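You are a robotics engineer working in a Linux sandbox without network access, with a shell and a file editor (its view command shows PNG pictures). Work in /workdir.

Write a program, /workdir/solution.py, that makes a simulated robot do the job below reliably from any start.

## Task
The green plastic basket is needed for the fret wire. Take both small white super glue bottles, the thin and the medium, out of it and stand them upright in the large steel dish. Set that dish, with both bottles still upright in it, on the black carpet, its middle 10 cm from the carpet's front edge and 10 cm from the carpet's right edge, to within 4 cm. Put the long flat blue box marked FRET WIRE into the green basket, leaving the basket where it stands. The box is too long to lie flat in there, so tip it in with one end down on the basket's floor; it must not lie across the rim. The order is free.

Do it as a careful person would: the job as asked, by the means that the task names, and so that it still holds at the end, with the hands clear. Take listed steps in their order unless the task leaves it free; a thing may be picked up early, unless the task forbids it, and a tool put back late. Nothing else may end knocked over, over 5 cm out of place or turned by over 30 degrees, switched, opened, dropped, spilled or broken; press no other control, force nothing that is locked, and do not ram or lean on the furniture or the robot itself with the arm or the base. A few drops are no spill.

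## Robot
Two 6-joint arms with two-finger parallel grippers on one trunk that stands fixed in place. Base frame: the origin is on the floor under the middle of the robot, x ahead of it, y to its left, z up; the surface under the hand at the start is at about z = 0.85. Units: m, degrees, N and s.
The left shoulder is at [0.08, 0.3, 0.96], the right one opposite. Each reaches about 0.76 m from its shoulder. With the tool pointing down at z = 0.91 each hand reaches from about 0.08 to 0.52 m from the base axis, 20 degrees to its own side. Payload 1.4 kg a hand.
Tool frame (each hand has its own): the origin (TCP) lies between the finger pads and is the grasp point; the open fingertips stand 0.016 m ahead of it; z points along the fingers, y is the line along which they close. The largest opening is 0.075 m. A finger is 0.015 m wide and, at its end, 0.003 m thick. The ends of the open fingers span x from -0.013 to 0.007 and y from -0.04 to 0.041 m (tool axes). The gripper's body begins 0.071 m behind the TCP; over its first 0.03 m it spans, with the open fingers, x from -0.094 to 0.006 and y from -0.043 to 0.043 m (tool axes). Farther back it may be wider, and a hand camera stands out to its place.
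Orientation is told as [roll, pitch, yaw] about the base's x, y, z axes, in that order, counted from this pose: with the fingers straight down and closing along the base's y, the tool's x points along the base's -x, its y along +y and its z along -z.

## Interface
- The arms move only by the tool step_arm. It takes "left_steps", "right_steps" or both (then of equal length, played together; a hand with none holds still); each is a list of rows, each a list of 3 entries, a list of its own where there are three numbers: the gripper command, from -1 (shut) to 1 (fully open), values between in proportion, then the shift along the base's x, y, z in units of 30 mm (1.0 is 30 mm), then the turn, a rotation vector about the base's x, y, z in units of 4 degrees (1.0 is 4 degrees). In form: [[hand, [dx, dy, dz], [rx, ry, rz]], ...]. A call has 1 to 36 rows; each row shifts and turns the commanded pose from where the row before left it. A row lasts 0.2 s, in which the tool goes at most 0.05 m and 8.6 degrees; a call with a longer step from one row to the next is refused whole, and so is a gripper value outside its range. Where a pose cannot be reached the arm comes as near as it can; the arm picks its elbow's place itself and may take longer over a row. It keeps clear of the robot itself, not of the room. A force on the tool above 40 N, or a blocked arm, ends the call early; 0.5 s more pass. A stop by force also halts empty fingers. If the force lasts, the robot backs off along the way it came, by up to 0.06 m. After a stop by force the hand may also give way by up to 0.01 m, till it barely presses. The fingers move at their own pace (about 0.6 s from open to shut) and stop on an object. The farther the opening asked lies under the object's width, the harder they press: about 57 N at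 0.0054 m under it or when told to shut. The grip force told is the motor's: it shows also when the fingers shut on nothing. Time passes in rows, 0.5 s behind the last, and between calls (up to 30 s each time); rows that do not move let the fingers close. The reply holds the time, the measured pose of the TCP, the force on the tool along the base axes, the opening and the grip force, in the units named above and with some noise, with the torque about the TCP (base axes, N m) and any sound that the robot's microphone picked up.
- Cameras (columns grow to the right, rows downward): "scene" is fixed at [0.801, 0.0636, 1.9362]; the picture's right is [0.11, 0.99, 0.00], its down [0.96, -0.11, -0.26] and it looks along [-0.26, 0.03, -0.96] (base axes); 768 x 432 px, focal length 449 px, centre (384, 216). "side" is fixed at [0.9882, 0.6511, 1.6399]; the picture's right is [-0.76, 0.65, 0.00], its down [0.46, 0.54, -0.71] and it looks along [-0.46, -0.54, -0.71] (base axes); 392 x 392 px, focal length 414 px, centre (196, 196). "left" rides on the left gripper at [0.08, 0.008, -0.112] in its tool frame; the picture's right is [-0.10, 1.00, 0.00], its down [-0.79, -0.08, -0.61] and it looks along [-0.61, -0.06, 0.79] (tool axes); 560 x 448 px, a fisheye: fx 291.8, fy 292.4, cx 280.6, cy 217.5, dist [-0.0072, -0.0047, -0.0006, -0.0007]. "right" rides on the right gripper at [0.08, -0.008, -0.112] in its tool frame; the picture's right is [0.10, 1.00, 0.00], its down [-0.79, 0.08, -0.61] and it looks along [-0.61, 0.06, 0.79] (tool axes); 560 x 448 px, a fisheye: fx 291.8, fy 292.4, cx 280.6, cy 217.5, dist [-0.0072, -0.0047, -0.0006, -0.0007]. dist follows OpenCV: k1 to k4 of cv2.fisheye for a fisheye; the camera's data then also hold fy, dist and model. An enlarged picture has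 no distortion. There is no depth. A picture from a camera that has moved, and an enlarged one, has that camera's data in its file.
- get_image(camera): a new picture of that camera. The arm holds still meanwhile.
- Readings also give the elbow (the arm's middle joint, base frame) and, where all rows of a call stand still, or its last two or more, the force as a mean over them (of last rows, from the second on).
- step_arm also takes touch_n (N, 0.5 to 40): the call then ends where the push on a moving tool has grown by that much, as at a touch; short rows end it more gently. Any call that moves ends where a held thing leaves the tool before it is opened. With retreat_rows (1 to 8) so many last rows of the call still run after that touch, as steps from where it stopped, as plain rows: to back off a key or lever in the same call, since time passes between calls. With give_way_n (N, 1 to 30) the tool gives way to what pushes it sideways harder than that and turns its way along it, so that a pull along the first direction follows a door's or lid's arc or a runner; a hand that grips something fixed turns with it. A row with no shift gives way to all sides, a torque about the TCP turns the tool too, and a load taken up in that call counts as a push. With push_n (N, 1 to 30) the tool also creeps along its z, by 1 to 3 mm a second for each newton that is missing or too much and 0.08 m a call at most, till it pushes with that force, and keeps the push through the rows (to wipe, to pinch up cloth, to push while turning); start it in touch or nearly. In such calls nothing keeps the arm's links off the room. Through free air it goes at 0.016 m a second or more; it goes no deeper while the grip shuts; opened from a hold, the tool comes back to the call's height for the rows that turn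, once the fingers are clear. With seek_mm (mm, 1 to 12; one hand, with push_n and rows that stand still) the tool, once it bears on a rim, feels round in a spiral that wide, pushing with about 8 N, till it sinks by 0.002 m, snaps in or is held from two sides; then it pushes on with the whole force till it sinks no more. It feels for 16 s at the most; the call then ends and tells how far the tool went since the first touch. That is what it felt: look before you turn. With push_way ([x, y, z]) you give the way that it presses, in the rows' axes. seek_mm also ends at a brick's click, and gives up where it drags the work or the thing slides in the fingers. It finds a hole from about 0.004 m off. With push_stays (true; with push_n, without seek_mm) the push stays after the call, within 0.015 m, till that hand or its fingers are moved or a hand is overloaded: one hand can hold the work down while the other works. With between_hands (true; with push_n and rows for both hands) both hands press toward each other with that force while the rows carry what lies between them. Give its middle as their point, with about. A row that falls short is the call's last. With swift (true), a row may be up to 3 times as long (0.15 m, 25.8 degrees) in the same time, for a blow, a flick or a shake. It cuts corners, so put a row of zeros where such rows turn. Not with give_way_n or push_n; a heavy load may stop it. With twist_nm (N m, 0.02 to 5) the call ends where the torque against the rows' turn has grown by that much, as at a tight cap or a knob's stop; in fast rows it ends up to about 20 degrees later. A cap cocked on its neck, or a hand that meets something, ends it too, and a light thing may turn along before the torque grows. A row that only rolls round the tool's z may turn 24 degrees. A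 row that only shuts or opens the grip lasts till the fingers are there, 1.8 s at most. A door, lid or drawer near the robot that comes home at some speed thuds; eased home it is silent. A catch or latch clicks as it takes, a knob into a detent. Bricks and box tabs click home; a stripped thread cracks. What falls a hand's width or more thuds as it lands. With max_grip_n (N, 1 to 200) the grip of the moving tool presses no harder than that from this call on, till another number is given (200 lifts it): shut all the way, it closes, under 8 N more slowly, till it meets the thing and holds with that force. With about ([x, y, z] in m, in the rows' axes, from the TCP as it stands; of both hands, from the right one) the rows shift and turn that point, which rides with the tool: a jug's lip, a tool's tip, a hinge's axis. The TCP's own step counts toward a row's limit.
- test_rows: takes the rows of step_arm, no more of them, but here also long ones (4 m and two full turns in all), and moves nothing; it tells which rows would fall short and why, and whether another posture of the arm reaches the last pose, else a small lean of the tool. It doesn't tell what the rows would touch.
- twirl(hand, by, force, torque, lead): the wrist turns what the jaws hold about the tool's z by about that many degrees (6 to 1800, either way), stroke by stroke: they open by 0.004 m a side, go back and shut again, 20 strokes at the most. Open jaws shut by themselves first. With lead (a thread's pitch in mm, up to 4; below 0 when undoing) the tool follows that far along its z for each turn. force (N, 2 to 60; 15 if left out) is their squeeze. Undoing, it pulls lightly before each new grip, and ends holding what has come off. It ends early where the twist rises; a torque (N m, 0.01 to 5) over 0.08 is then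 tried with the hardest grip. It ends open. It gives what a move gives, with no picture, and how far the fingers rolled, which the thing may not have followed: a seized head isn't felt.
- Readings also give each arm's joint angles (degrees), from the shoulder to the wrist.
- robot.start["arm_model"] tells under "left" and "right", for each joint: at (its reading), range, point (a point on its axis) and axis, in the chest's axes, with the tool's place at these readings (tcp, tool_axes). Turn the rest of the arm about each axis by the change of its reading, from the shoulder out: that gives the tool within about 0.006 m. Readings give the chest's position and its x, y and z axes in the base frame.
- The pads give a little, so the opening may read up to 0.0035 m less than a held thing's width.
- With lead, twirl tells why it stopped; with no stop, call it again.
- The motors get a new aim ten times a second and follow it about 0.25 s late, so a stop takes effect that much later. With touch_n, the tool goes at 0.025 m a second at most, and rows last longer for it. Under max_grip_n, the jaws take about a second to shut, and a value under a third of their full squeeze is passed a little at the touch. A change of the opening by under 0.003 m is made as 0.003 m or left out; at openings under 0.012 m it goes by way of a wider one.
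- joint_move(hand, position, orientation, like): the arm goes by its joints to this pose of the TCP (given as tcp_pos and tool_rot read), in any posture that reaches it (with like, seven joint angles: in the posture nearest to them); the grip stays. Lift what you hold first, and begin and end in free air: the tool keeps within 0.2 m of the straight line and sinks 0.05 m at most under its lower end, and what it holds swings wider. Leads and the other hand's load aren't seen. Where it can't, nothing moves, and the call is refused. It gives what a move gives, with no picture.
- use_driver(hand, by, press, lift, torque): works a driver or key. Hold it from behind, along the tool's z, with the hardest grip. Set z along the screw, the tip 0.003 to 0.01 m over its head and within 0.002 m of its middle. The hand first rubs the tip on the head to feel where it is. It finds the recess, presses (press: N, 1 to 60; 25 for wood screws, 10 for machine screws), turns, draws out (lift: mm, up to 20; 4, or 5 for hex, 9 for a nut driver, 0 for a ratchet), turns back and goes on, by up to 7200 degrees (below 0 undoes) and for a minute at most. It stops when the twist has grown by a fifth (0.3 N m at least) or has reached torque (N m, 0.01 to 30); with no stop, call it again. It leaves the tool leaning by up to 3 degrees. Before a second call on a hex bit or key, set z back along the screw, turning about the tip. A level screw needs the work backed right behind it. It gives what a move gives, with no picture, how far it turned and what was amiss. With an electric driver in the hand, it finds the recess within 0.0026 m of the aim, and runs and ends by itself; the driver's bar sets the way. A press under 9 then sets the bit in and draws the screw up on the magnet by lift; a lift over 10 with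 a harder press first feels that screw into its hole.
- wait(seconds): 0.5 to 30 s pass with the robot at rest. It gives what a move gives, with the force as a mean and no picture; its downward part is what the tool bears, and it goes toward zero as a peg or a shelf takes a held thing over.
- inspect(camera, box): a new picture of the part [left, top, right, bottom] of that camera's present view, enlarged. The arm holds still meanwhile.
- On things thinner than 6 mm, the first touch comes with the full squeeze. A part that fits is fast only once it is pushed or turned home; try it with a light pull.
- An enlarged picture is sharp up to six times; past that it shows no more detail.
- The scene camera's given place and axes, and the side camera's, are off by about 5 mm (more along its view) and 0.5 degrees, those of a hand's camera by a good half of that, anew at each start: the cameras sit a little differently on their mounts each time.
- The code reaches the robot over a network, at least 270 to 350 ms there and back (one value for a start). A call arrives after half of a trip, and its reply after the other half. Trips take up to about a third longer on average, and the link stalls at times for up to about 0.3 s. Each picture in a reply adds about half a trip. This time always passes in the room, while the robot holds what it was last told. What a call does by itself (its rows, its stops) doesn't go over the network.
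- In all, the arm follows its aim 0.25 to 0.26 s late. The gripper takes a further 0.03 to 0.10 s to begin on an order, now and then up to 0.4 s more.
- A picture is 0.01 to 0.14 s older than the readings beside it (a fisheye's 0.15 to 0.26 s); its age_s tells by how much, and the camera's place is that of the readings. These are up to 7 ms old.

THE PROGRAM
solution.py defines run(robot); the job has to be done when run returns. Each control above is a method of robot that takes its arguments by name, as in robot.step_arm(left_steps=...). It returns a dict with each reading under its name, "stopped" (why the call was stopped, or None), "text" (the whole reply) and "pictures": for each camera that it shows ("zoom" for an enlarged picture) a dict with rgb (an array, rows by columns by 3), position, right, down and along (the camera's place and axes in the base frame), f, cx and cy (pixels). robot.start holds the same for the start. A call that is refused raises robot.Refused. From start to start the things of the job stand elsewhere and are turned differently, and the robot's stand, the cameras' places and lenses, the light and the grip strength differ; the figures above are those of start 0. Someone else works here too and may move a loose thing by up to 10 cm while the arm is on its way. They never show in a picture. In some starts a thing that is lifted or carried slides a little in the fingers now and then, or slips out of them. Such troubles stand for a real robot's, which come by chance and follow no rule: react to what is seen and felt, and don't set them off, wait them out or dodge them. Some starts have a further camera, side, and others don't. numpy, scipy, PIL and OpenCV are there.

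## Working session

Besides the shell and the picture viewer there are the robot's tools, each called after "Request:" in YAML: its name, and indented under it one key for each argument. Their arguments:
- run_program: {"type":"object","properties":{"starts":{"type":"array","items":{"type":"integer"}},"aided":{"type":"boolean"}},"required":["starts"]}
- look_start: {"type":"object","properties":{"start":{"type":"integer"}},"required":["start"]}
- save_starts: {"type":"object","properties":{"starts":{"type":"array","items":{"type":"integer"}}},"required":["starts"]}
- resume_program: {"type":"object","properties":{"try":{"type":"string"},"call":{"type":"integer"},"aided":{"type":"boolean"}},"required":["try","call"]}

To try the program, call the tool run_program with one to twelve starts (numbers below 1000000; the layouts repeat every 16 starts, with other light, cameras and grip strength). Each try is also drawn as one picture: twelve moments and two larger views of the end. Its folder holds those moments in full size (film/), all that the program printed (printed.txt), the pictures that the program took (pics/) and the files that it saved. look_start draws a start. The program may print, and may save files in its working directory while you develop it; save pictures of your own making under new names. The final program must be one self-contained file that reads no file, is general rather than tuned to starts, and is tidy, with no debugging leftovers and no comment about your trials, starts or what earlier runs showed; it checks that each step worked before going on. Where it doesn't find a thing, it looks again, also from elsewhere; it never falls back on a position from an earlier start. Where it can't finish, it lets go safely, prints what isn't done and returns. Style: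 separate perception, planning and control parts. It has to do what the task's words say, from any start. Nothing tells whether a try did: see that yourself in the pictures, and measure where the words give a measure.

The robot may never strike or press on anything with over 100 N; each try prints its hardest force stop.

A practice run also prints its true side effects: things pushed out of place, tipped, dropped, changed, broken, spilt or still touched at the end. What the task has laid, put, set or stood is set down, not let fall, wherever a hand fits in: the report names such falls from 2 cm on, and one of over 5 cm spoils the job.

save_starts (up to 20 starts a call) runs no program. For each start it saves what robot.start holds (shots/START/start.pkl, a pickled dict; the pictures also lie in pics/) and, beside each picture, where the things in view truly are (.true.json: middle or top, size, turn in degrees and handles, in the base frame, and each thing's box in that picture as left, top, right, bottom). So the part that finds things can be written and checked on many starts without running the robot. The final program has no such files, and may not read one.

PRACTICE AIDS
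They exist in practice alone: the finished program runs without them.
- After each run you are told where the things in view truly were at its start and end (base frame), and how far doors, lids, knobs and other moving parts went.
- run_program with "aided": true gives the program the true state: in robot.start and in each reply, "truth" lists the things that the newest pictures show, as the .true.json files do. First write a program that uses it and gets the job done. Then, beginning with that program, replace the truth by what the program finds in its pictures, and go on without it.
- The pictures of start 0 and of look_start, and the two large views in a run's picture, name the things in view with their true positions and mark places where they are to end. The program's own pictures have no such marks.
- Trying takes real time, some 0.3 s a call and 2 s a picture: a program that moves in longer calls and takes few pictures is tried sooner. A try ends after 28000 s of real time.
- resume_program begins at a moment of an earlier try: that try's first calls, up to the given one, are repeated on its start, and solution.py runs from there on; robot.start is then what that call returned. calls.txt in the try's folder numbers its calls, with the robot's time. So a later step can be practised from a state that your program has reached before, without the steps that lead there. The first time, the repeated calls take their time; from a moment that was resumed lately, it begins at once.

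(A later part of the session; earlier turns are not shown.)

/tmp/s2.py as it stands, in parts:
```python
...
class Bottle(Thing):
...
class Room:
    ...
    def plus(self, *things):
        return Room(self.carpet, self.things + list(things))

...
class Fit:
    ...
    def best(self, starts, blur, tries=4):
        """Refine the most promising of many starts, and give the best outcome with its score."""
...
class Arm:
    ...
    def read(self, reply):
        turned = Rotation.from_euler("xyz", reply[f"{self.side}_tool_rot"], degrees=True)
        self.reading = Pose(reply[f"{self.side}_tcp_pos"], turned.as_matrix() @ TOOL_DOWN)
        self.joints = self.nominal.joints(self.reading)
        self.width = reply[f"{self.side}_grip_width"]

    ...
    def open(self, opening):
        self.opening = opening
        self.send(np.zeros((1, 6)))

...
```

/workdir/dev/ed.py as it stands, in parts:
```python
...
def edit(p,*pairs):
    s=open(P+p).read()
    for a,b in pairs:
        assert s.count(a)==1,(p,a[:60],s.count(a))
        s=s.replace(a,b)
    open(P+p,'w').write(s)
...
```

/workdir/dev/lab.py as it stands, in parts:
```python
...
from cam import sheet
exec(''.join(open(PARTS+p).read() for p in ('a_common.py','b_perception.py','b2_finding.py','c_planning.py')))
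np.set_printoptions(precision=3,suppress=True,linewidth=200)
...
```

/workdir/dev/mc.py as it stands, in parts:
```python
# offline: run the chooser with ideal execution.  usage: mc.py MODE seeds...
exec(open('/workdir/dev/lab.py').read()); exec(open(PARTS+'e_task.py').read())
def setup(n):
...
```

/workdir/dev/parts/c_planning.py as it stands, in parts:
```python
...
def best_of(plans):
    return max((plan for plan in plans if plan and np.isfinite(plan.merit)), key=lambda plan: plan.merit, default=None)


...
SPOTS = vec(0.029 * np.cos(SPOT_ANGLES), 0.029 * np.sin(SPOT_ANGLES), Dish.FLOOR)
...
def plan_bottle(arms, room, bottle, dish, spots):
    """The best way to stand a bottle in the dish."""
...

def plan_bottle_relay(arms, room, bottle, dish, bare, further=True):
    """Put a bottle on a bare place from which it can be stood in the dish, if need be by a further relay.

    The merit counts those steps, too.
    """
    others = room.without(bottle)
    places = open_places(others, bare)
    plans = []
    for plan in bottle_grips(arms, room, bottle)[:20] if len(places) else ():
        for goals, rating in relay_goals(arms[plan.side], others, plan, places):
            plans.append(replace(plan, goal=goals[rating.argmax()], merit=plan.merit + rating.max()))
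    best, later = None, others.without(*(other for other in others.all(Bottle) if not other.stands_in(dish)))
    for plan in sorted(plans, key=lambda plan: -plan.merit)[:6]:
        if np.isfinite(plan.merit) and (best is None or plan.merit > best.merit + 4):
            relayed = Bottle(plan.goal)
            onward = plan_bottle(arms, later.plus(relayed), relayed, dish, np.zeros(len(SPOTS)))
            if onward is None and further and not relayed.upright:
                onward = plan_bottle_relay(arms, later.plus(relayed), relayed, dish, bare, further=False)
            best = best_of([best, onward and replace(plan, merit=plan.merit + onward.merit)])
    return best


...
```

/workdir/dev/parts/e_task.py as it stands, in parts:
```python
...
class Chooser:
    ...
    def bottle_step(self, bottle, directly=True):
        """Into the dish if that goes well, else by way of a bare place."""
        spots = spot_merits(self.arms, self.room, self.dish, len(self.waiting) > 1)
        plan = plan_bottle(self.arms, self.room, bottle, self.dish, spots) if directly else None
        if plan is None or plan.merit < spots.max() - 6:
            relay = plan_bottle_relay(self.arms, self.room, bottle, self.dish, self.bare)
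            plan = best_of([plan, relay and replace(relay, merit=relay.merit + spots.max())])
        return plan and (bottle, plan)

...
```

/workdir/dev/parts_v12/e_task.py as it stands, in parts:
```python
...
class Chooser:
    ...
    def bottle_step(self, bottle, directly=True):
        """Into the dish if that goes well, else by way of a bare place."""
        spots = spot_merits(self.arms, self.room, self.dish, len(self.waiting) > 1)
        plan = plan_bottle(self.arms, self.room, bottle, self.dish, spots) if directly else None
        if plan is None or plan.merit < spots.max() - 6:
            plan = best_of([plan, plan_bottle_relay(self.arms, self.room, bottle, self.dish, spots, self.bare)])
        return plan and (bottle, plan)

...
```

```bash
cd /workdir; cat dev/t32.py; cat dev/ed.py; grep -n "def bare_places" -A28 dev/parts/*.py | cut -c1-170; cut -c1-200 /tmp/mc_new.txt | tail -22
```

```text
import sys; argv=sys.argv; sys.argv=['x']; __name__='m'
exec(open('/workdir/dev/mc.py').read())
for seed in map(int,argv[2:]):
    K,room,bare,st=case(argv[1],seed)
    print(seed,' '.join('%s%s'%(t.NAME[:3],t.xy)+(' tilt %.0f yaw %.0f'%(np.degrees(np.arccos(t.pose.rot[2,2])),np.degrees(np.arctan2(t.pose.rot[1,2],t.pose.rot[0,2]))) if t.pose.rot[2,2]<.99 else '') for t in room.things))
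    for b in room.all(Bottle):
        if not b.upright:
            for name,r in (('all',room),('no dish',room.without(room.one(Dish))),('no basket',room.without(room.one(Basket))),('no box',room.without(room.one(Box))),('alone',Room(room.carpet,[b]))):
                g=bottle_grips(K,r,b); print('   ',name,len(g),g and '%.1f'%g[0].merit,end=';')
            print(' gap',[(t.NAME,round(1000*t.distance(b.pose.place(vec(0,0,np.array([.03,.05])))).min()-14)) for t in room.without(b).things])
P='/workdir/dev/parts/'
def edit(p,*pairs):
    s=open(P+p).read()
    for a,b in pairs:
        assert s.count(a)==1,(p,a[:60],s.count(a))
        s=s.replace(a,b)
    open(P+p,'w').write(s)
def between(p,a,b,new):
    s=open(P+p).read(); i=s.index(a); j=s.index(b,i) if b else len(s); open(P+p,'w').write(s[:i]+new+s[j:])
dev/parts/b2_finding.py:157:def bare_places(view, carpet, dish):
dev/parts/b2_finding.py-158-    """Places where there is room for the dish, wholly on the bench or wholly on the carpet."""
dev/parts/b2_finding.py-159-    depth = carpet.depth(BENCH_MAP)
dev/parts/b2_finding.py-160-    plain = np.where(depth > 0, colour_map(view, "dark"), colour_map(view, "wood"))
dev/parts/b2_finding.py-161-    plain = (ndimage.gaussian_filter(plain, 1.5) > 0.6) | (abs(depth) < 0.008)
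dev/parts/b2_finding.py-162-    plain |= length(BENCH_MAP[..., :2] - dish.xy) < Dish.RIM_RADIUS + 0.018
dev/parts/b2_finding.py-163-    free = ndimage.distance_transform_edt(np.pad(plain, 1))[1:-1, 1:-1] * MAP_STEP
dev/parts/b2_finding.py-164-    usable = ((free > Dish.RIM_RADIUS + 0.014) & (abs(depth) > Dish.FOOT_RADIUS + 0.008))[::6, ::6]
dev/parts/b2_finding.py-165-    places = BENCH_MAP[::6, ::6][usable]
dev/parts/b2_finding.py-166-    return vec(places[:, X], places[:, Y], carpet.ground(places))
dev/parts/b2_finding.py-167-
dev/parts/b2_finding.py-168-
dev/parts/b2_finding.py-169-# ---- the hand's own camera -----------------------------------------------------------
dev/parts/b2_finding.py-170-
dev/parts/b2_finding.py-171-SEARCH_SPREADS = np.array([[0.007, 0.007, 0.005, 0.04, 0.04, 0.04], [0.018, 0.018, 0.01, 0.06, 0.06, 0.06]])
dev/parts/b2_finding.py-172-
dev/parts/b2_finding.py-173-
dev/parts/b2_finding.py-174-def ball_hull(shape):
dev/parts/b2_finding.py-175-    """Points whose hull holds a shape of balls."""
dev/parts/b2_finding.py-176-    return np.vstack([shape[:, :3] + np.outer(shape[:, 3], way) for way in np.vstack([np.eye(3), -np.eye(3)])])
dev/parts/b2_finding.py-177-
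dev/parts/b2_finding.py-178-
dev/parts/b2_finding.py-179-def scatter(spread, count):
dev/parts/b2_finding.py-180-    return np.random.default_rng(0).normal(size=(count, len(spread))) * spread
dev/parts/b2_finding.py-181-
dev/parts/b2_finding.py-182-
dev/parts/b2_finding.py-183-def measure_hand(view, reading, expected, spread, things, vessels):
dev/parts/b2_finding.py-184-    """The tool's true pose, from where its camera sees things whose places are known.
dev/parts/b2_finding.py-185-
table 126 OK disR>(0.47 0.08) -7.1 top82 over0 | botR -2.0 | botR>(0.45 -0.27 lie) -45.3 | botR -21.5 | disL -1.4 top28 over0 | boxL -0.9
table 127 STUCK disR>(0.52 -0.23) -8.5 top22 over0 | botR -0.3 | disR>(0.47 -0.28) -9.2 top22 over0 26s | disR>(0.52 -0.23) -8.3 top22 over0 23s | disR>(0.47 -0.28) -9.2 top22 over0 27s | disR>(0.52 -
table 128 OK disR>(0.47 -0.14) -3.1 top22 over0 | botL -0.3 | botR>(0.45 -0.27 lie) -45.9 | botR>(0.48 -0.26 lie) -15.2 | botR -3.6 | disL -2.4 top35 over0 | boxL -0.6
table 129 OK disR>(0.52 0.20) -6.4 top82 over0 26s | botR -1.3 | botR -3.6 | disL -1.3 top28 over0 | boxL -0.7
table 130 OK disL>(0.49 0.44) -5.5 top107 over0 29s | botL -0.6 | botR>(0.47 -0.19) -4.0 | botL -0.7 | disL -1.8 top28 over0 | boxL -0.6
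table 131 OK disR>(0.44 -0.16) -2.2 top22 over0 | botR -0.7 | botR>(0.40 -0.29 lie) -41.3 | botR>(0.43 -0.29 lie) -13.1 | botR -3.3 | disL -1.2 top28 over0 | boxL -0.7
dish2 100 OK disR>(0.49 -0.14) -2.9 top22 over0 | botR>(0.42 -0.28) -2.2 | botR -3.7 | botR -0.0 | disL -1.2 top28 over0 | boxL -0.5
dish2 101 OK disL>(0.49 0.34) -1.6 top28 over0 | botL>(0.44 -0.02) -3.8 | botL -0.6 | botL -0.0 | disL -0.7 top28 over0 | boxL -0.6
dish2 102 OK disR>(0.49 -0.14) -1.8 top22 over0 23s | botR>(0.42 -0.28) -1.1 | botL>(0.42 0.20 lie) -14.5 | botR 0.0 | botL -3.3 | disL -1.1 top28 over0 | boxL -0.3
dish2 103 OK disR>(0.52 -0.21) -2.7 top28 over0 | botR>(0.42 -0.38) -3.1 | botR>(0.44 -0.36 lie) -22.4 | botR -1.2 | botR -3.3 | disR -1.4 top28 over0 | boxL -0.4
dish2 104 OK disR>(0.49 -0.14) -4.1 top22 over0 24s | botR>(0.47 -0.33) -5.2 | botR>(0.45 -0.27 lie) -45.3 | botR -0.4 | botR>(0.48 -0.26 lie) -15.2 | botR -3.6 | disL -2.3 top35 over0 | boxL -0.7
dish2 105 OK disL>(0.49 0.22) -1.3 top28 over0 | botL>(0.66 0.25) -1.8 | botL -33.9 | botL -0.2 | disL -0.7 top28 over0 | boxL -0.3
dish2 106 OK disL>(0.49 0.34) -3.1 top22 over0 | botL>(0.66 0.41) -3.4 | botL>(0.44 0.24 lie) -15.9 | botL -0.2 | botL -3.3 | disL -0.8 top28 over0 | boxL -1.0
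dish2 107 OK disL>(0.42 0.44) -2.2 top28 over0 20s | botL>(0.66 0.39) -6.2 | botL -1.2 | botL -0.2 | disL -1.1 top28 over0 | boxL -0.6
dish2 108 OK botR>(0.47 -0.28) -5.5 | botL -0.6 | botR -0.1 | disL -1.4 top28 over0 | boxL -0.8
dish2 109 OK disL>(0.52 0.41) -6.7 top28 over0 | botL>(0.71 0.41) -4.8 | botL -0.5 | botL -2.7 | disL -3.2 top28 over0 | boxL -0.7
dish2 110 OK disR>(0.47 0.08) -6.2 top22 over0 | botL>(0.47 0.39) -10.8 | botR -14.8 | botL 0.0 | disL -1.4 top28 over0 | boxL -0.9
dish2 111 OK disL>(0.52 0.39) -2.8 top28 over0 | botL>(0.47 0.13) -2.2 | botL -2.9 | botL -0.0 | disL -1.5 top28 over0 | boxL -0.7
dish2 112 OK disR>(0.47 -0.11) -2.9 top22 over0 | botR>(0.47 -0.33) -3.0 | botL -18.7 | botR 0.0 | disL -2.4 top35 over0 | boxL -0.6
dish2 113 OK disL>(0.52 0.20) -4.4 top28 over0 | botR>(0.47 -0.21) -8.1 | botL -2.2 | botL -1.0 | disL -1.3 top28 over0 | boxL -0.7
dish2 114 OK botL>(0.47 0.44) -5.4 | botL -3.9 | botL -0.0 | disL -1.4 top28 over0 | boxL -0.6
dish2 115 OK disL>(0.47 -0.11) -2.1 top28 over0 | botR>(0.49 -0.28) -1.1 | botR>(0.45 -0.32 lie) -14.8 | botR 0.0 | botR -3.0 | disL -1.2 top28 over0 | boxL -0.7
```

```bash
cd /workdir; pkill -f mc.py; cat > /tmp/e.py <<'E'
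exec(open('/workdir/dev/ed.py').read())
edit('c_planning.py',
("def plan_bottle_relay(arms, room, bottle, dish, bare, further=True):","def plan_bottle_relay(arms, room, bottle, dish, spots, bare, further=True):"),
("""        if np.isfinite(plan.merit) and (best is None or plan.merit > best.merit + 4):
            relayed = Bottle(plan.goal)
            onward = plan_bottle(arms, later.plus(relayed), relayed, dish, np.zeros(len(SPOTS)))""",
"""        if np.isfinite(plan.merit) and (best is None or plan.merit + spots.max() > best.merit + 4):
            relayed = Bottle(plan.goal)
            onward = plan_bottle(arms, later.plus(relayed), relayed, dish, spots)"""),
("onward = plan_bottle_relay(arms, later.plus(relayed), relayed, dish, bare, further=False)","onward = plan_bottle_relay(arms, later.plus(relayed), relayed, dish, spots, bare, further=False)"))
edit('e_task.py',
("""            relay = plan_bottle_relay(self.arms, self.room, bottle, self.dish, self.bare)
            plan = best_of([plan, relay and replace(relay, merit=relay.merit + spots.max())])
""","""            plan = best_of([plan, plan_bottle_relay(self.arms, self.room, bottle, self.dish, spots, self.bare)])
"""))
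E
python /tmp/e.py; grep -n plan_bottle_relay dev/*.py dev/parts/*.py | grep -v sol_ | cut -c1-150; (OMP_NUM_THREADS=1 timeout 500 python dev/mc.py table 113 102 > /tmp/a.txt &  OMP_NUM_THREADS=1 timeout 500 python dev/mc.py dish2 100 102 106 > /tmp/b.txt; wait); cat /tmp/a.txt /tmp/b.txt | cut -c1-300; cat dev/x_slip.py
```

```text
dev/final_a.py:1221:def plan_bottle_relay(arms, room, bottle, dish, spots, bare):
dev/final_a.py:1792:            plan = best_of([plan, plan_bottle_relay(self.arms, self.room, bottle, self.dish, spots, self.bare)])
dev/t13.py:7:    print(len(open_places(room.without(b),bare)), plan_bottle_relay(K,room,b,room.one(Dish),np.zeros(18),bare))
dev/parts/c_planning.py:316:def plan_bottle_relay(arms, room, bottle, dish, spots, bare, further=True):
dev/parts/c_planning.py:333:                onward = plan_bottle_relay(arms, later.plus(relayed), relayed, dish, spots, bare, further=False)
dev/parts/e_task.py:97:            plan = best_of([plan, plan_bottle_relay(self.arms, self.room, bottle, self.dish, spots, self.bare)])
table 113 OK disR>(0.52 0.20) -6.4 top82 over0 64s | botR -2.8 | botR>(0.49 -0.26) -11.5 | botR -7.1 | disL -1.3 top28 over0 | boxL -0.7
table 102 OK disR>(0.44 -0.11) -1.6 top22 over0 34s | botL -0.1 | botL -14.3 | disL -1.1 top28 over0 | boxL -0.3
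dish2 100 OK disR>(0.49 -0.14) -2.9 top22 over0 | botR>(0.42 -0.28) -2.2 | botR -3.7 | botR -0.0 | disL -1.2 top28 over0 | boxL -0.5
dish2 102 OK disR>(0.49 -0.14) -1.8 top22 over0 35s | botR>(0.42 -0.28) -1.1 | botL>(0.42 0.20 lie) -14.5 | botR 0.0 | botL -3.3 | disL -1.1 top28 over0 | boxL -0.3
dish2 106 OK disL>(0.49 0.34) -3.1 top22 over0 24s | botL>(0.66 0.41) -3.4 | botL>(0.44 0.24 lie) -15.9 | botL -0.2 | botL -3.3 | disL -0.8 top28 over0 | boxL -1.0

# imitate slips: open the fingers in mid-carry.  PLAN: list of kinds to drop, in order of their first chance
_step = Spy.step_arm
def _slipping(s, **k):
    side = 'left' if 'left_steps' in k else 'right'; rows = k[side + '_steps']
    if not hasattr(s, 'rng'):
        s.rng = np.random.default_rng(int(abs(s.start['left_force'][0] * 7919 + s.start['right_tcp_pos'][2] * 1e6 + s.start['left_tcp_pos'][1] * 1e7))); s.pending = list(KINDS(s.rng)); s.wait = None
    f = sys._getframe(1); names = {}
    while f: names[f.f_code.co_name] = f; f = f.f_back
    kind = None
    if 'move' in names and rows[0][0] == -1 and len(rows) > 3 and not {'take', 'lower_onto', 'put_back', 'holds'} & set(names):
        v = names['move'].f_locals; kind = v['thing'].NAME
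        if kind == 'dish': kind = 'loaded' if len(v['riding']) > 1 else 'empty'
        if kind in ('loaded', 'empty') and 'carry' not in names: kind = None
    if kind in s.pending:
        if s.wait is None: s.wait = s.rng.integers(2, {'bottle': 32, 'box': 45, 'loaded': 34, 'empty': 34}[kind])
        if s.wait < len(rows):
            cut = s.wait; s.wait = None; s.pending.remove(kind)
            loose = 2 * {'bottle': .04, 'box': .062, 'loaded': .02, 'empty': .02}[kind] / .075 - 1
            k[side + '_steps'] = rows[:cut] + [[loose, r[1], r[2]] for r in rows[cut:cut + 2]] + [[loose, [0, 0, 0], [0, 0, 0]]][:36 - cut - 2]
            r = dict(_step(s, **k)); r['stopped'] = 'stopped (imitated): the held thing left the tool'; print('   STOP imitated slip of', kind, 'call', s.n)
            return r
        s.wait -= len(rows)
    return _step(s, **k)
Spy.step_arm = _slipping
```

```bash
cd /workdir; cat dev/build.sh; head -c 700 dev/x_h.py; echo; ls dev | tr '\n' ' '; cat dev/summ.py | head -40
```

```text
cd /workdir/dev
cat parts/a_common.py parts/b_perception.py parts/b2_finding.py > ../solution.py
printf '\n\n' >> ../solution.py
cat parts/c_planning.py parts/d_control.py parts/e_task.py >> ../solution.py
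[ "$1" = final ] || cat wrap.py $2 >> ../solution.py
python3 -m py_compile ../solution.py && wc -l ../solution.py

# imitate slips: open the fingers in mid-carry.  PLAN: list of kinds to drop, in order of their first chance
_step = Spy.step_arm
def _slipping(s, **k):
    side = 'left' if 'left_steps' in k else 'right'; rows = k[side + '_steps']
    if not hasattr(s, 'rng'):
        s.rng = np.random.default_rng(int(abs(s.start['left_force'][0] * 7919 + s.start['right_tcp_pos'][2] * 1e6 + s.start['left_tcp_pos'][1] * 1e7))); s.pending = list(KINDS(s.rng)); s.wait = None
    f = sys._getframe(1); names = {}
    while f: names[f.f_code.co_name] = f; f = f.f_back
    kind = None
    if 'move' in names and rows[0][0] == -1 and len(rows) > 3 and not {'take', 'lower_onto', 'put_back', 'holds'} & set(names):
  
aided_task.py ak.py base.py build.sh build_aided.sh cam.py e1.py e2.py e3.py e4.py e5.py ed.py err.pkl final_a.py h_cands.py kin.py lab.py m16.py mc.py moves.py p1.py p2.py p3.py p4.py p5.py p6.py parts parts_v10 parts_v11 parts_v12 parts_v9 q1.py q2.py q3.py q4.py q5.py q6.py r44.pkl sol_030.py sol_037.py summ.py t1.py t10.py t11.py t12.py t13.py t14.py t15.py t16.py t17.py t18.py t19.py t2.py t20.py t21.py t22.py t23.py t24.py t25.py t26.py t27.py t28.py t29.py t3.py t30.py t31.py t32.py t4.py t5.py t6.py t7.py t8.py t9.py topple.pkl v1.py v2.py v3.py v4.py v5.py v6.py v7.py wrap.py x_drop.py x_h.py x_probe.py x_reach.py x_res.py x_rim.py x_shut.py x_slip.py x_swing.py x_tmp.py x_unreach.py import sys,glob,re
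for d in sorted(glob.glob('/workdir/runs/'+sys.argv[1]),key=lambda s:(s.split('/')[-1][:3],int(s.split('start')[-1]))):
    try: L=open(d+'/debug.txt').read().splitlines()
    except FileNotFoundError: print(d,'no debug'); continue
    out=[]
    for l in L:
        if l.startswith('PLAN'): p=l.split(); out.append('\n  %s %s m%s'%(p[1],p[2][0].upper(),p[4])+(' top'+l.split('top ')[1][:5] if 'top' in l else ''))
        elif 'align' in l: out.append('a%s/%s%s'%(l.split('change ')[1].split('.')[0],l.split(' q ')[1][1:4] if l.split(' q ')[1][0]=='0' else '1','' if ' ok ' in l else 'NO'))
        elif 'borne' in l: out.append('b%.0f'%(1000*float(l.split()[2])))
        elif 'TRUE down' in l: out.append('down(%s)'%','.join(x.split()[-1][1:] for x in l.split('|')))
        elif 'grip' in l and l.startswith('   grip'): out.append('g'+l.split(']')[1].replace(' q ','/').strip())
        elif 'STOP' in l: out.append('<'+l.strip()[5:100].replace('_slipping<','').replace('the held thing left the tool','slip')+'>')
        elif l.startswith(('Setback','Giving','Not','The job')) or 'confirms' in l or 'PUT BACK' in l: out.append('<'+l.strip().replace('Setback: the ','S:').replace('the held thing left the tool','slip')[:48]+'>')
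    print(d.split('/')[-1],' '.join(out))
```

```bash
cd /workdir; cat dev/parts/d_control.py
```

```text
# ======================================================================================
# Control: calibrating and moving the soft arms, gripping and setting down
# ======================================================================================

class Setback(Exception):
    """A step did not go as planned; the job looks again and plans anew."""


class Calibration:
    """A Kalman filter that learns, from the hand cameras, how the arms differ from their readings.

    An arm's twelve errors are the sum of a part that both arms share, as the scene camera is off,
    of the arm's own part, and of a passing part that holds for the present posture alone.
    """

    SHARED = np.array([0.015, 0.015, 0.004] + [0.0] * 9)
    OWN = np.append([0.005] * 3 + [0.004] * 3, np.radians([0.7, 0.3, 0.3, 2.5, 2.8, 2.5]))
    PASSING = np.append([0.004, 0.004, 0.003] + [0.0] * 6, np.radians([1.2, 1.2, 1.8]))
    UNKNOWN = np.diag(np.concatenate([SHARED, OWN, OWN, PASSING]) ** 2)
    NOISE = np.diag(np.array([0.001] * 3 + [0.015] * 3) ** 2)

    def __init__(self):
        self.values, self.covariance = np.zeros(48), self.UNKNOWN

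    @staticmethod
    def parts(side):
        return np.kron([1, side == "left", side == "right", 1], np.eye(12))

    def errors(self, side):
        return self.parts(side) @ self.values

    def slopes(self, arm):
        """How the tool's pose changes with each of the filter's values."""
        changed = [arm.nominal.adjusted(errors) for errors in self.errors(arm.side) + 1e-5 * np.eye(12)]
        moves = np.column_stack([arm.tool.nudge_to(kin.tool(arm.joints)) for kin in changed])
        return 1e5 * moves @ self.parts(arm.side)

    def spread(self, arm):
        """How uncertain the tool's pose is, along and about each axis."""
        slopes = self.slopes(arm)
        return np.sqrt(np.diag(slopes @ self.covariance @ slopes.T))

    def learn(self, arm, seen):
        slopes = self.slopes(arm)
        gain = self.covariance @ slopes.T @ np.linalg.inv(slopes @ self.covariance @ slopes.T + self.NOISE)
        self.values = self.values + gain @ arm.tool.nudge_to(seen)
        self.covariance = self.covariance - gain @ slopes @ self.covariance

    def leave_posture(self):
        lasting = np.arange(48) < 36
        self.values = self.values * lasting
        self.covariance = self.covariance * np.outer(lasting, lasting) + self.UNKNOWN * ~lasting

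    def doubt(self, earlier):
        """Forget what was learnt since an earlier state, and trust that one less."""
        self.values, self.covariance = earlier.values, earlier.covariance + 0.3 * self.UNKNOWN


class Arm:
    """One arm. Its joints trail their aim by a band of friction, so the aim is led by as much."""

    FRICTION_BAND = np.radians([0.22, 0.7, 0.35, 0.25, 0.33, 0.25])
    ROW_SECONDS, ROW_UNITS, MOST_ROWS = 0.2, np.array([0.03] * 3 + [4 * DEG] * 3), 36
    TURN_SPEED, ELBOW_LEVER = 24 * DEG, 0.2
    BORNE, ASTRAY = 0.009, 0.06

    def __init__(self, robot, side, calibration):
        self.robot, self.side, self.calibration = robot, side, calibration
        self.nominal = Kinematics(robot.start["arm_model"][side], np.array(robot.start["chest position"]))
        self.read(robot.start)
        self.opening = self.width
        self.aim = self.joints
        self.lead = np.zeros(6)

    def read(self, reply):
        turned = Rotation.from_euler("xyz", reply[f"{self.side}_tool_rot"], degrees=True)
        self.reading = Pose(reply[f"{self.side}_tcp_pos"], turned.as_matrix() @ TOOL_DOWN)
        self.joints = self.nominal.joints(self.reading)
        self.width = reply[f"{self.side}_grip_width"]

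    @property
    def kin(self):
        """The kinematics of the true arm, as far as its errors are known."""
        return self.nominal.adjusted(self.calibration.errors(self.side))

    @property
    def tool(self):
        return self.kin.tool(self.joints)

    @property
    def parked(self):
        return abs(self.joints - self.nominal.parked).max() < 5 * DEG

    def reaches(self, tools):
        miss = tools.nudge_to(self.kin.tool(self.kin.nearest(tools)))
        return length(miss[..., :3]).max() < 0.02 and length(miss[..., 3:]).max() < 12 * DEG

    def joints_for(self, tools):
        if not self.reaches(tools):
            raise Setback(f"the {self.side} arm cannot reach the pose")
        return self.kin.nearest(tools)

    def send(self, steps, **options):
        """Play rows of shifts and turns, and make sure that the arm has followed them."""
        command = float(np.clip(2 * self.opening / FULL_OPENING - 1, -1, 1))
        rows = [[command, row[:3], row[3:]] for row in (steps / self.ROW_UNITS).tolist()]
        try:
            reply = self.robot.step_arm(**{f"{self.side}_steps": rows}, **options)
            self.read(reply)
            astray = length(self.reading.pos - self.nominal.tool(self.aim).pos) > self.ASTRAY
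            trouble = reply["stopped"] or astray and "fell short of its aim"
        except self.robot.Refused as refusal:
            trouble = f"was refused a move ({refusal})"
        if trouble:
            self.aim = self.joints + self.lead
            raise Setback(f"the {self.side} arm {trouble}")

    def follow(self, path, speed, pressing=False):
        """Run along a path of joint angles, starting and ending gently, and slowly where the elbow would race.

        While pressing on something, the arm's falling short is not taken for an error of aim.
        """
        def steps_along(joints):
            tools = self.nominal.tool(joints)
            return tools[:-1].nudge_to(tools[1:])

        steps = steps_along(path)
        strides = np.maximum(length(steps[:, :3]), self.ELBOW_LEVER * abs(np.diff(path[:, 2])))
        seconds = np.maximum(strides / speed, length(steps[:, 3:]) / self.TURN_SPEED)
        seconds = np.append(0, np.cumsum(seconds + 1e-6))
        share = np.linspace(0, 1, int(seconds[-1] / self.ROW_SECONDS) + 3)
        moments = seconds[-1] * (share - 0.4 * np.sin(2 * np.pi * share) / (2 * np.pi))
        wanted = np.column_stack([np.interp(moments, seconds, angles) for angles in path.T])
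        aims, leads = [self.aim], [self.lead]
        for before, after in zip(wanted, wanted[1:]):
            leads.append(np.clip(leads[-1] + 4 * (after - before), -self.FRICTION_BAND, self.FRICTION_BAND))
            aims.append(np.clip(after + leads[-1], *self.nominal.limits.T))
        steps = steps_along(np.array(aims))
        for first in range(0, len(steps), self.MOST_ROWS):
            last = min(first + self.MOST_ROWS, len(steps))
            self.aim, self.lead = aims[last], leads[last]
            self.send(steps[first:last])
        if not pressing:
            self.aim = self.aim + 0.5 * (self.joints + self.lead - self.aim)

    def trace(self, tools, speed):
        """Run through an array of tool poses."""
        self.follow(np.vstack([self.joints, self.joints_for(tools)[1:]]), speed)

    def glide(self, *stops, speed=0.05):
        """Go in straight lines through tool poses."""
        self.trace(line(self.tool, *stops), speed)

    def carry(self, tools):
        """Run through poses piece by piece, so that the sag under a load is made up for on the way."""
        for first in range(0, len(tools.pos) - 1, 6):
            self.trace(tools[first:first + 7], 0.05)

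    def settle(self, target, speed=0.06):
        """Glide to a pose, and correct what the friction and the weight of a load leave over."""
        for _ in range(4):
            self.glide(target, speed=speed)
            miss = length(self.tool.pos - target.pos)
            if miss < 0.0025:
                break
            if miss > 0.025 and self.opening > 0:
                raise Setback(f"the {self.side} arm is held back")

    def travel(self, room, end, load=None, speed=0.12):
        """Go through free air to a tool pose, or with None to the parking place; load is the balls of what is held."""
        self.calibration.leave_posture()
        shape = Hand.shape(max(self.width, self.opening))
        if load is not None:
            shape = np.vstack([shape, load])
        joints = self.nominal.parked if end is None else self.joints_for(end)
        path = free_path(self.kin, room, shape, self.joints, joints)
        if path is None:
            raise Setback(f"the {self.side} arm finds no clear way")
        self.follow(path, speed)

    def lift(self, height, speed=0.07):
        self.follow(self.kin.lift(self.joints, height), speed)

    def open(self, opening):
        self.opening = opening
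        self.send(np.zeros((1, 6)))

    def shut(self, force):
        self.opening = 0.0
        self.send(np.zeros((2, 6)), max_grip_n=force)

    def holds(self):
        """Whether there is something between the shut fingers, once they have come to rest."""
        if self.opening == 0:
            with suppress(Setback):
                self.send(np.zeros((5, 6)))
        return self.opening == 0 and self.width > 0.0015

    def feel_down(self, start, deepest, sag=0.0):
        """Go down from the pose start in small steps until something bears the hand.

        The arm then falls short of its aim: by its friction, and by the sag that a load had caused.
        """
        wanted = self.joints
        for depth in np.arange(0.008, deepest + sag, 0.004):
            below = start.shifted(-depth * UP)
            path = joint_line(wanted, self.joints_for(below))
            self.follow(path, 0.02, pressing=True)
            wanted = path[-1]
            if self.tool.pos[Z] - below.pos[Z] > self.BORNE + sag:
                eased = 0.7 * self.BORNE / (self.BORNE + sag)
                self.follow(joint_line(wanted, wanted + eased * (self.joints - wanted)), 0.02, pressing=True)
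                self.aim = self.joints + self.lead
                return
        raise Setback(f"the {self.side} hand feels no ground")

    def lower_onto(self, target, sag=0.0):
        """Lower the tool to target and on, until something bears it."""
        above = target.shifted(0.014 * UP)
        self.settle(above, speed=0.04)
        self.feel_down(above, 0.044, sag)
```

```bash
cd /workdir; tail -n 2 dev/x_h.py | cut -c1-200; (cat dev/x_slip.py; echo "KINDS = lambda rng: ['bottle', 'bottle'] if rng.random() < .5 else ['bottle', 'loaded']") > dev/x_h.py; sh dev/build.sh x x_h.py
```

```text
Spy.step_arm = _slipping
KINDS = lambda rng: ['bottle', 'box', 'empty']
2202 ../solution.py
```

Request:
run_program:
  starts: [208,210,211,212,214,217,219,220]

```text
start 208: the program ran to its end; ended at 555 s after 230 calls; force stops 0; side effects: none; picture: runs/044_start208/film.png
truly, at the start (base frame, m): thin super glue bottle middle [0.502, 0.14, 0.883], turned -90.0 degrees; parts dish top [0.523, -0.156, 0.864], turned 4.0 degrees; medium super glue bottle middle [0.502, 0.08, 0.883], turned -90.0 degrees; steel parts dish middle [0.523, -0.156, 0.871], turned 4.0 degrees; black bench carpet top [0.79, 0.3, 0.856], turned -90.0 degrees; fret wire box middle [0.486, 0.401, 0.857], turned 96.0 degrees; used battery box middle [0.502, 0.11, 0.885], turned -90.0 degrees; glue nozzle cap middle [0.502, 0.14, 0.94], turned -90.0 degrees; glue nozzle cap middle [0.502, 0.08, 0.938], turned -90.0 degrees
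truly, at the end (base frame, m): thin super glue bottle middle [0.73, 0.158, 0.899], turned 169.0 degrees; parts dish top [0.724, 0.188, 0.87], turned 4.0 degrees; medium super glue bottle middle [0.736, 0.212, 0.899], turned -68.0 degrees; steel parts dish middle [0.724, 0.188, 0.877], turned 4.0 degrees; black bench carpet top [0.79, 0.3, 0.856], turned -90.0 degrees; fret wire box middle [0.502, 0.099, 0.899], turned 0.0 degrees; used battery box middle [0.502, 0.11, 0.885], turned -90.0 degrees
truly, parts that move: multimeter dial turns from 0 (shut) to 180 (open) degrees: 0 at the start, 0 to 0 on the way, 0 at the end
Setback: the left arm stopped (imitated): the held thing left the tool.
Setback: the right arm stopped (imitated): the held thing left the tool.
The job is done.

start 210: the program ran to its end; ended at 541 s after 240 calls; force stops 0; side effects: none; picture: runs/044_start210/film.png
truly, at the start (base frame, m): thin super glue bottle middle [0.502, 0.019, 0.883], turned -90.0 degrees; parts dish top [0.521, -0.212, 0.864], turned 84.0 degrees; medium super glue bottle middle [0.502, -0.041, 0.883], turned -90.0 degrees; steel parts dish middle [0.521, -0.212, 0.871], turned 84.0 degrees; black bench carpet top [0.79, 0.25, 0.856], turned -90.0 degrees; fret wire box middle [0.428, 0.27, 0.857], turned 156.0 degrees; used battery box middle [0.502, -0.011, 0.885], turned -90.0 degrees; glue nozzle cap middle [0.502, -0.041, 0.938], turned -90.0 degrees; glue nozzle cap middle [0.502, 0.019, 0.94], turned -90.0 degrees
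truly, at the end (base frame, m): thin super glue bottle middle [0.746, 0.148, 0.899], turned -88.0 degrees; parts dish top [0.731, 0.131, 0.87], turned 63.0 degrees; medium super glue bottle middle [0.73, 0.094, 0.899], turned -42.0 degrees; steel parts dish middle [0.731, 0.131, 0.877], turned 63.0 degrees; black bench carpet top [0.79, 0.25, 0.856], turned -90.0 degrees; fret wire box middle [0.523, -0.018, 0.908], turned 90.0 degrees; used battery box middle [0.502, -0.012, 0.885], turned -90.0 degrees
truly, parts that move: multimeter dial turns from 0 (shut) to 180 (open) degrees: 0 at the start, 0 to 0 on the way, 0 at the end
Setback: the left arm stopped (imitated): the held thing left the tool.
Setback: the left arm stopped (imitated): the held thing left the tool.
The job is done.

start 211: the program ran to its end; ended at 955 s after 390 calls; force stops 0; side effects: none; picture: runs/044_start211/film.png
truly, at the start (base frame, m): thin super glue bottle middle [0.452, 0.127, 0.883], turned -90.0 degrees; parts dish top [0.492, -0.186, 0.864], turned 12.0 degrees; medium super glue bottle middle [0.452, 0.067, 0.883], turned -90.0 degrees; steel parts dish middle [0.492, -0.186, 0.871], turned 12.0 degrees; black bench carpet top [0.74, 0.25, 0.856], turned -90.0 degrees; fret wire box middle [0.472, 0.317, 0.857], turned -165.0 degrees; used battery box middle [0.452, 0.097, 0.885], turned -90.0 degrees; glue nozzle cap middle [0.452, 0.127, 0.94], turned -90.0 degrees; glue nozzle cap middle [0.452, 0.067, 0.938], turned -90.0 degrees
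truly, at the end (base frame, m): thin super glue bottle middle [0.659, 0.117, 0.899], turned -39.0 degrees; parts dish top [0.679, 0.135, 0.87], turned 23.0 degrees; medium super glue bottle middle [0.712, 0.147, 0.899], turned -86.0 degrees; steel parts dish middle [0.679, 0.135, 0.877], turned 23.0 degrees; black bench carpet top [0.74, 0.25, 0.856], turned -90.0 degrees; fret wire box middle [0.458, 0.089, 0.899], turned -179.0 degrees; used battery box middle [0.457, 0.1, 0.885], turned -89.0 degrees
truly, parts that move: multimeter dial turns from 0 (shut) to 180 (open) degrees: 0 at the start, 0 to 0 on the way, 0 at the end
Setback: the left arm stopped (imitated): the held thing left the tool.
Setback: the left arm stopped (imitated): the held thing left the tool.
Setback: the left arm cannot reach the pose.
The job is done.

start 212: the program ran to its end; ended at 1165 s after 435 calls; force stops 0; side effects: none; picture: runs/044_start212/film.png
truly, at the start (base frame, m): thin super glue bottle middle [0.452, 0.117, 0.883], turned -90.0 degrees; parts dish top [0.488, -0.188, 0.864], turned -38.0 degrees; medium super glue bottle middle [0.452, 0.057, 0.883], turned -90.0 degrees; steel parts dish middle [0.488, -0.188, 0.871], turned -38.0 degrees; black bench carpet top [0.74, 0.35, 0.856], turned -90.0 degrees; fret wire box middle [0.459, 0.398, 0.857], turned 169.0 degrees; used battery box middle [0.452, 0.087, 0.885], turned -90.0 degrees; glue nozzle cap middle [0.452, 0.117, 0.94], turned -90.0 degrees; glue nozzle cap middle [0.452, 0.057, 0.938], turned -90.0 degrees
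truly, at the end (base frame, m): thin super glue bottle middle [0.687, 0.205, 0.899], turned -90.0 degrees; parts dish top [0.687, 0.234, 0.87], turned -40.0 degrees; medium super glue bottle middle [0.684, 0.268, 0.899], turned -43.0 degrees; steel parts dish middle [0.687, 0.234, 0.877], turned -40.0 degrees; black bench carpet top [0.74, 0.35, 0.856], turned -90.0 degrees; fret wire box middle [0.46, 0.112, 0.899], turned 174.0 degrees; used battery box middle [0.46, 0.124, 0.885], turned -96.0 degrees
truly, parts that move: multimeter dial turns from 0 (shut) to 180 (open) degrees: 0 at the start, 0 to 0 on the way, 0 at the end
Setback: the left arm stopped (imitated): the held thing left the tool.
Setback: the left arm stopped (imitated): the held thing left the tool.
Setback: the fingers missed the bottle.
Setback: the fingers missed the bottle.
Setback: the fingers missed the bottle.
The job is done.

start 214: the program ran to its end; ended at 530 s after 231 calls; force stops 0; side effects: none; picture: runs/044_start214/film.png
truly, at the start (base frame, m): thin super glue bottle middle [0.452, 0.12, 0.883], turned -90.0 degrees; parts dish top [0.489, -0.209, 0.864], turned -40.0 degrees; medium super glue bottle middle [0.452, 0.06, 0.883], turned -90.0 degrees; steel parts dish middle [0.489, -0.209, 0.871], turned -40.0 degrees; black bench carpet top [0.74, 0.3, 0.856], turned -90.0 degrees; fret wire box middle [0.386, 0.456, 0.857], turned -16.0 degrees; used battery box middle [0.452, 0.09, 0.885], turned -90.0 degrees; glue nozzle cap middle [0.452, 0.12, 0.94], turned -90.0 degrees; glue nozzle cap middle [0.452, 0.06, 0.938], turned -90.0 degrees
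truly, at the end (base frame, m): thin super glue bottle middle [0.687, 0.225, 0.899], turned 172.0 degrees; parts dish top [0.676, 0.194, 0.87], turned -29.0 degrees; medium super glue bottle middle [0.659, 0.176, 0.899], turned -50.0 degrees; steel parts dish middle [0.676, 0.194, 0.877], turned -29.0 degrees; black bench carpet top [0.74, 0.3, 0.856], turned -90.0 degrees; fret wire box middle [0.451, 0.079, 0.899], turned 180.0 degrees; used battery box middle [0.452, 0.09, 0.885], turned -90.0 degrees
truly, parts that move: multimeter dial turns from 0 (shut) to 180 (open) degrees: 0 at the start, 0 to 0 on the way, 0 at the end
Setback: the left arm stopped (imitated): the held thing left the tool.
Setback: the left arm stopped (imitated): the held thing left the tool.
The job is done.

start 217: the program ran to its end; ended at 1102 s after 461 calls; force stops 0; side effects: none; picture: runs/044_start217/film.png
truly, at the start (base frame, m): thin super glue bottle middle [0.452, 0.068, 0.883], turned -90.0 degrees; parts dish top [0.477, -0.186, 0.864], turned 146.0 degrees; medium super glue bottle middle [0.452, 0.008, 0.883], turned -90.0 degrees; steel parts dish middle [0.477, -0.186, 0.871], turned 146.0 degrees; black bench carpet top [0.74, 0.3, 0.856], turned -90.0 degrees; fret wire box middle [0.401, 0.411, 0.857], turned -118.0 degrees; used battery box middle [0.452, 0.038, 0.885], turned -90.0 degrees; glue nozzle cap middle [0.452, 0.068, 0.94], turned -90.0 degrees; glue nozzle cap middle [0.452, 0.008, 0.938], turned -90.0 degrees
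truly, at the end (base frame, m): thin super glue bottle middle [0.711, 0.199, 0.899], turned 29.0 degrees; parts dish top [0.68, 0.18, 0.87], turned 174.0 degrees; medium super glue bottle middle [0.676, 0.15, 0.899], turned 87.0 degrees; steel parts dish middle [0.68, 0.18, 0.877], turned 174.0 degrees; black bench carpet top [0.74, 0.3, 0.856], turned -90.0 degrees; fret wire box middle [0.451, 0.027, 0.899], turned 180.0 degrees; used battery box middle [0.452, 0.038, 0.885], turned -90.0 degrees
truly, parts that move: multimeter dial turns from 0 (shut) to 180 (open) degrees: 0 at the start, 0 to 0 on the way, 0 at the end
Setback: the right arm stopped (imitated): the held thing left the tool.
Setback: the left arm stopped (imitated): the held thing left the tool.
The job is done.

start 219: the program ran to its end; ended at 1046 s after 286 calls; force stops 0; side effects: glue tipped; glue on the floor; glue/cap on the floor; glue was dropped, not set down; picture: runs/044_start219/film.png
truly, at the start (base frame, m): thin super glue bottle middle [0.452, 0.101, 0.883], turned -90.0 degrees; parts dish top [0.513, -0.152, 0.864], turned -93.0 degrees; medium super glue bottle middle [0.452, 0.041, 0.883], turned -90.0 degrees; steel parts dish middle [0.513, -0.152, 0.871], turned -93.0 degrees; black bench carpet top [0.74, 0.3, 0.856], turned -90.0 degrees; fret wire box middle [0.489, 0.271, 0.857], turned -162.0 degrees; used battery box middle [0.452, 0.071, 0.885], turned -90.0 degrees; glue nozzle cap middle [0.452, 0.101, 0.94], turned -90.0 degrees; glue nozzle cap middle [0.452, 0.041, 0.938], turned -90.0 degrees
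truly, at the end (base frame, m): parts dish top [0.682, 0.188, 0.87], turned -89.0 degrees; medium super glue bottle middle [0.688, 0.222, 0.899], turned 180.0 degrees; steel parts dish middle [0.682, 0.188, 0.877], turned -89.0 degrees; black bench carpet top [0.74, 0.3, 0.856], turned -90.0 degrees; fret wire box middle [0.474, 0.067, 0.908], turned 90.0 degrees; used battery box middle [0.454, 0.07, 0.885], turned -90.0 degrees
truly, parts that move: multimeter dial turns from 0 (shut) to 180 (open) degrees: 0 at the start, 0 to 0 on the way, 0 at the end
Setback: the right arm stopped (imitated): the held thing left the tool.
Setback: the dish is not where it was seen.
Setback: the left arm stopped (imitated): the held thing left the tool.
Not done: both bottles upright in the dish.

start 220: the program ran to its end; ended at 677 s after 283 calls; force stops 0; side effects: none; picture: runs/044_start220/film.png
truly, at the start (base frame, m): thin super glue bottle middle [0.502, -0.021, 0.883], turned -90.0 degrees; parts dish top [0.532, -0.298, 0.864], turned -40.0 degrees; medium super glue bottle middle [0.502, -0.081, 0.883], turned -90.0 degrees; steel parts dish middle [0.532, -0.298, 0.871], turned -40.0 degrees; black bench carpet top [0.79, 0.3, 0.856], turned -90.0 degrees; fret wire box middle [0.475, 0.324, 0.857], turned 171.0 degrees; used battery box middle [0.502, -0.051, 0.885], turned -90.0 degrees; glue nozzle cap middle [0.502, -0.081, 0.938], turned -90.0 degrees; glue nozzle cap middle [0.502, -0.021, 0.94], turned -90.0 degrees
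truly, at the end (base frame, m): thin super glue bottle middle [0.71, 0.184, 0.899], turned -101.0 degrees; parts dish top [0.731, 0.181, 0.87], turned -40.0 degrees; medium super glue bottle middle [0.766, 0.185, 0.899], turned 166.0 degrees; steel parts dish middle [0.731, 0.181, 0.877], turned -40.0 degrees; black bench carpet top [0.79, 0.3, 0.856], turned -90.0 degrees; fret wire box middle [0.504, -0.064, 0.899], turned -1.0 degrees; used battery box middle [0.504, -0.053, 0.885], turned -91.0 degrees
truly, parts that move: multimeter dial turns from 0 (shut) to 180 (open) degrees: 0 at the start, 0 to 0 on the way, 0 at the end
Setback: the right arm stopped (imitated): the held thing left the tool.
Setback: the right arm stopped (imitated): the held thing left the tool.
Setback: the left arm stopped in row 26 (left hand): the held thing left the tool; the com
The job is done.
```

```bash
cd /workdir; python dev/summ.py '044*21[1279]'
```

```text
044_start211 
  dish R m-2.55 top0.872 a7/.95 a0/.95 b-6 
  bottle L m-0.68 a11/.91 a1/.91 a2/.98 <imitated slip of bottle call 57> <S:left arm stopped (imitated): slip.> 
  bottle L m-0.52 a9/.89 a1/.74 a1/.96 b1 
  bottle R m-7.42 a7/.88 a3/.91 a10/.83 b8 
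  dish L m-1.28 top0.878 a2/.86 a1/.86 <imitated slip of loaded call 148> <PUT BACK Setback('the left arm stopped (imitated> b12 <S:left arm stopped (imitated): slip.> 
  bottle R m-2.27 a9/.83 a1/.83 b4 
  bottle L m-7.87 a11/.90 a1/.87 <call 224 travel<carry_bottle stopped in row 13 (left hand): the held thing left the t> <PUT BACK Setback('the left arm stopped in row 13> <S:left arm cannot reach the pose.> b12 
  bottle L m-4.50 a9/.93 a2/.97 a6/.89 b0 
  bottle R m-0.07 a3/.90 a1/.76 a5/.91 b-4 
  dish L m-1.21 top0.878 a7/.82 a2/.85 b1 
  box L m-0.89 a4/.92 a4/.95 a3/.96 b0 g-0.3/0.94 a1/.44NO <confirms True> b-3 <The job is done.>
044_start212 
  dish R m-2.79 top0.872 a10/.96 a1/.96 b-4 
  bottle L m-0.78 a11/.85 a2/.73 <imitated slip of bottle call 57> <S:left arm stopped (imitated): slip.> 
  bottle L m-0.40 a10/.88 a1/.84 <imitated slip of bottle call 81> <S:left arm stopped (imitated): slip.> 
  bottle L m-0.91 a10/.86 a1/.62 a5/.91 b3 
  bottle R m-15.95 a7/.67 a5/.68 <S:fingers missed the bottle.> 
  bottle R m-15.25 a9/.73 a7/.66 <S:fingers missed the bottle.> 
  bottle L m-13.90 a10/.72 a9/.67 a4/.74 <S:fingers missed the bottle.> 
  bottle L m-17.68 a5/.74 a0/.66 a19/.72 b12 
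  bottle R m-1.19 a4/.85 a2/.83 b-1 
  bottle L m-5.47 a5/.83 a0/.80 a6/.89 b3 
  bottle R m-0.00 a5/.85 a1/.78 a3/.87 b-3 
  dish L m-1.25 top0.878 a5/.85 a1/.87 b-4 
  box L m-0.72 a10/.98 a8/.90 a3/.83 b5 g-0.4/0.81 a4/.79 b-3 <The job is done.>
044_start217 
  bottle R m-0.78 a10/.93 a1/.82 <imitated slip of bottle call 19> <S:right arm stopped (imitated): slip.> 
  dish L m-2.25 top0.879 a10/.98 a2/.98 b-10 
  bottle L m-0.44 a8/.97 a1/.91 a6/.96 b-1 
  bottle L m-3.66 a9/.95 a2/.85 a12/.86 b-0 
  dish L m-0.64 top0.878 a9/.87 a2/.84 <imitated slip of loaded call 170> <PUT BACK Setback('the left arm stopped (imitated> b-3 <S:left arm stopped (imitated): slip.> 
  dish L m-1.31 top0.878 a7/.71 a3/.71 b-2 
  bottle L m-27.81 a4/.90 a3/.85 b4 
  bottle L m-47.76 a3/.82 a1/.84 b1 
  bottle L m-25.68 a5/.73 a1/.80 a3/.94 b6 
  bottle L m-3.33 a6/.95 a6/.89 a2/.86 b-1 
  dish L m-0.65 top0.878 a4/.85 a1/.85 b-1 
  box L m-0.31 a14/.96 a1/.95 a2/.92 b-2 g1.6/0.95 a8/.89 b1 <The job is done.>
044_start219 
  bottle R m-1.27 a19/.91 a3/.79 <imitated slip of bottle call 20> <S:right arm stopped (imitated): slip.> 
  dish R m-2.75 top0.872 a8/.93 a17/.23NO <S:dish is not where it was seen.> 
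  bottle L m-0.83 a7/.90 a2/.86 a4/.97 <imitated slip of bottle call 52> <S:left arm stopped (imitated): slip.> 
  bottle R m-2.16 a19/.94 a3/.90 a7/.93 b-3 <call 144 travel<viewpoints stopped in row 1 (left hand): slip> 
  dish L m-1.33 top0.878 a18/.88 a2/.86 b-5 
  box L m-0.97 a7/.95 a5/.97 a2/.97 b2 g0.3/0.96 a1/.93 b-1 <Not done: both bottles upright in the dish.>
```

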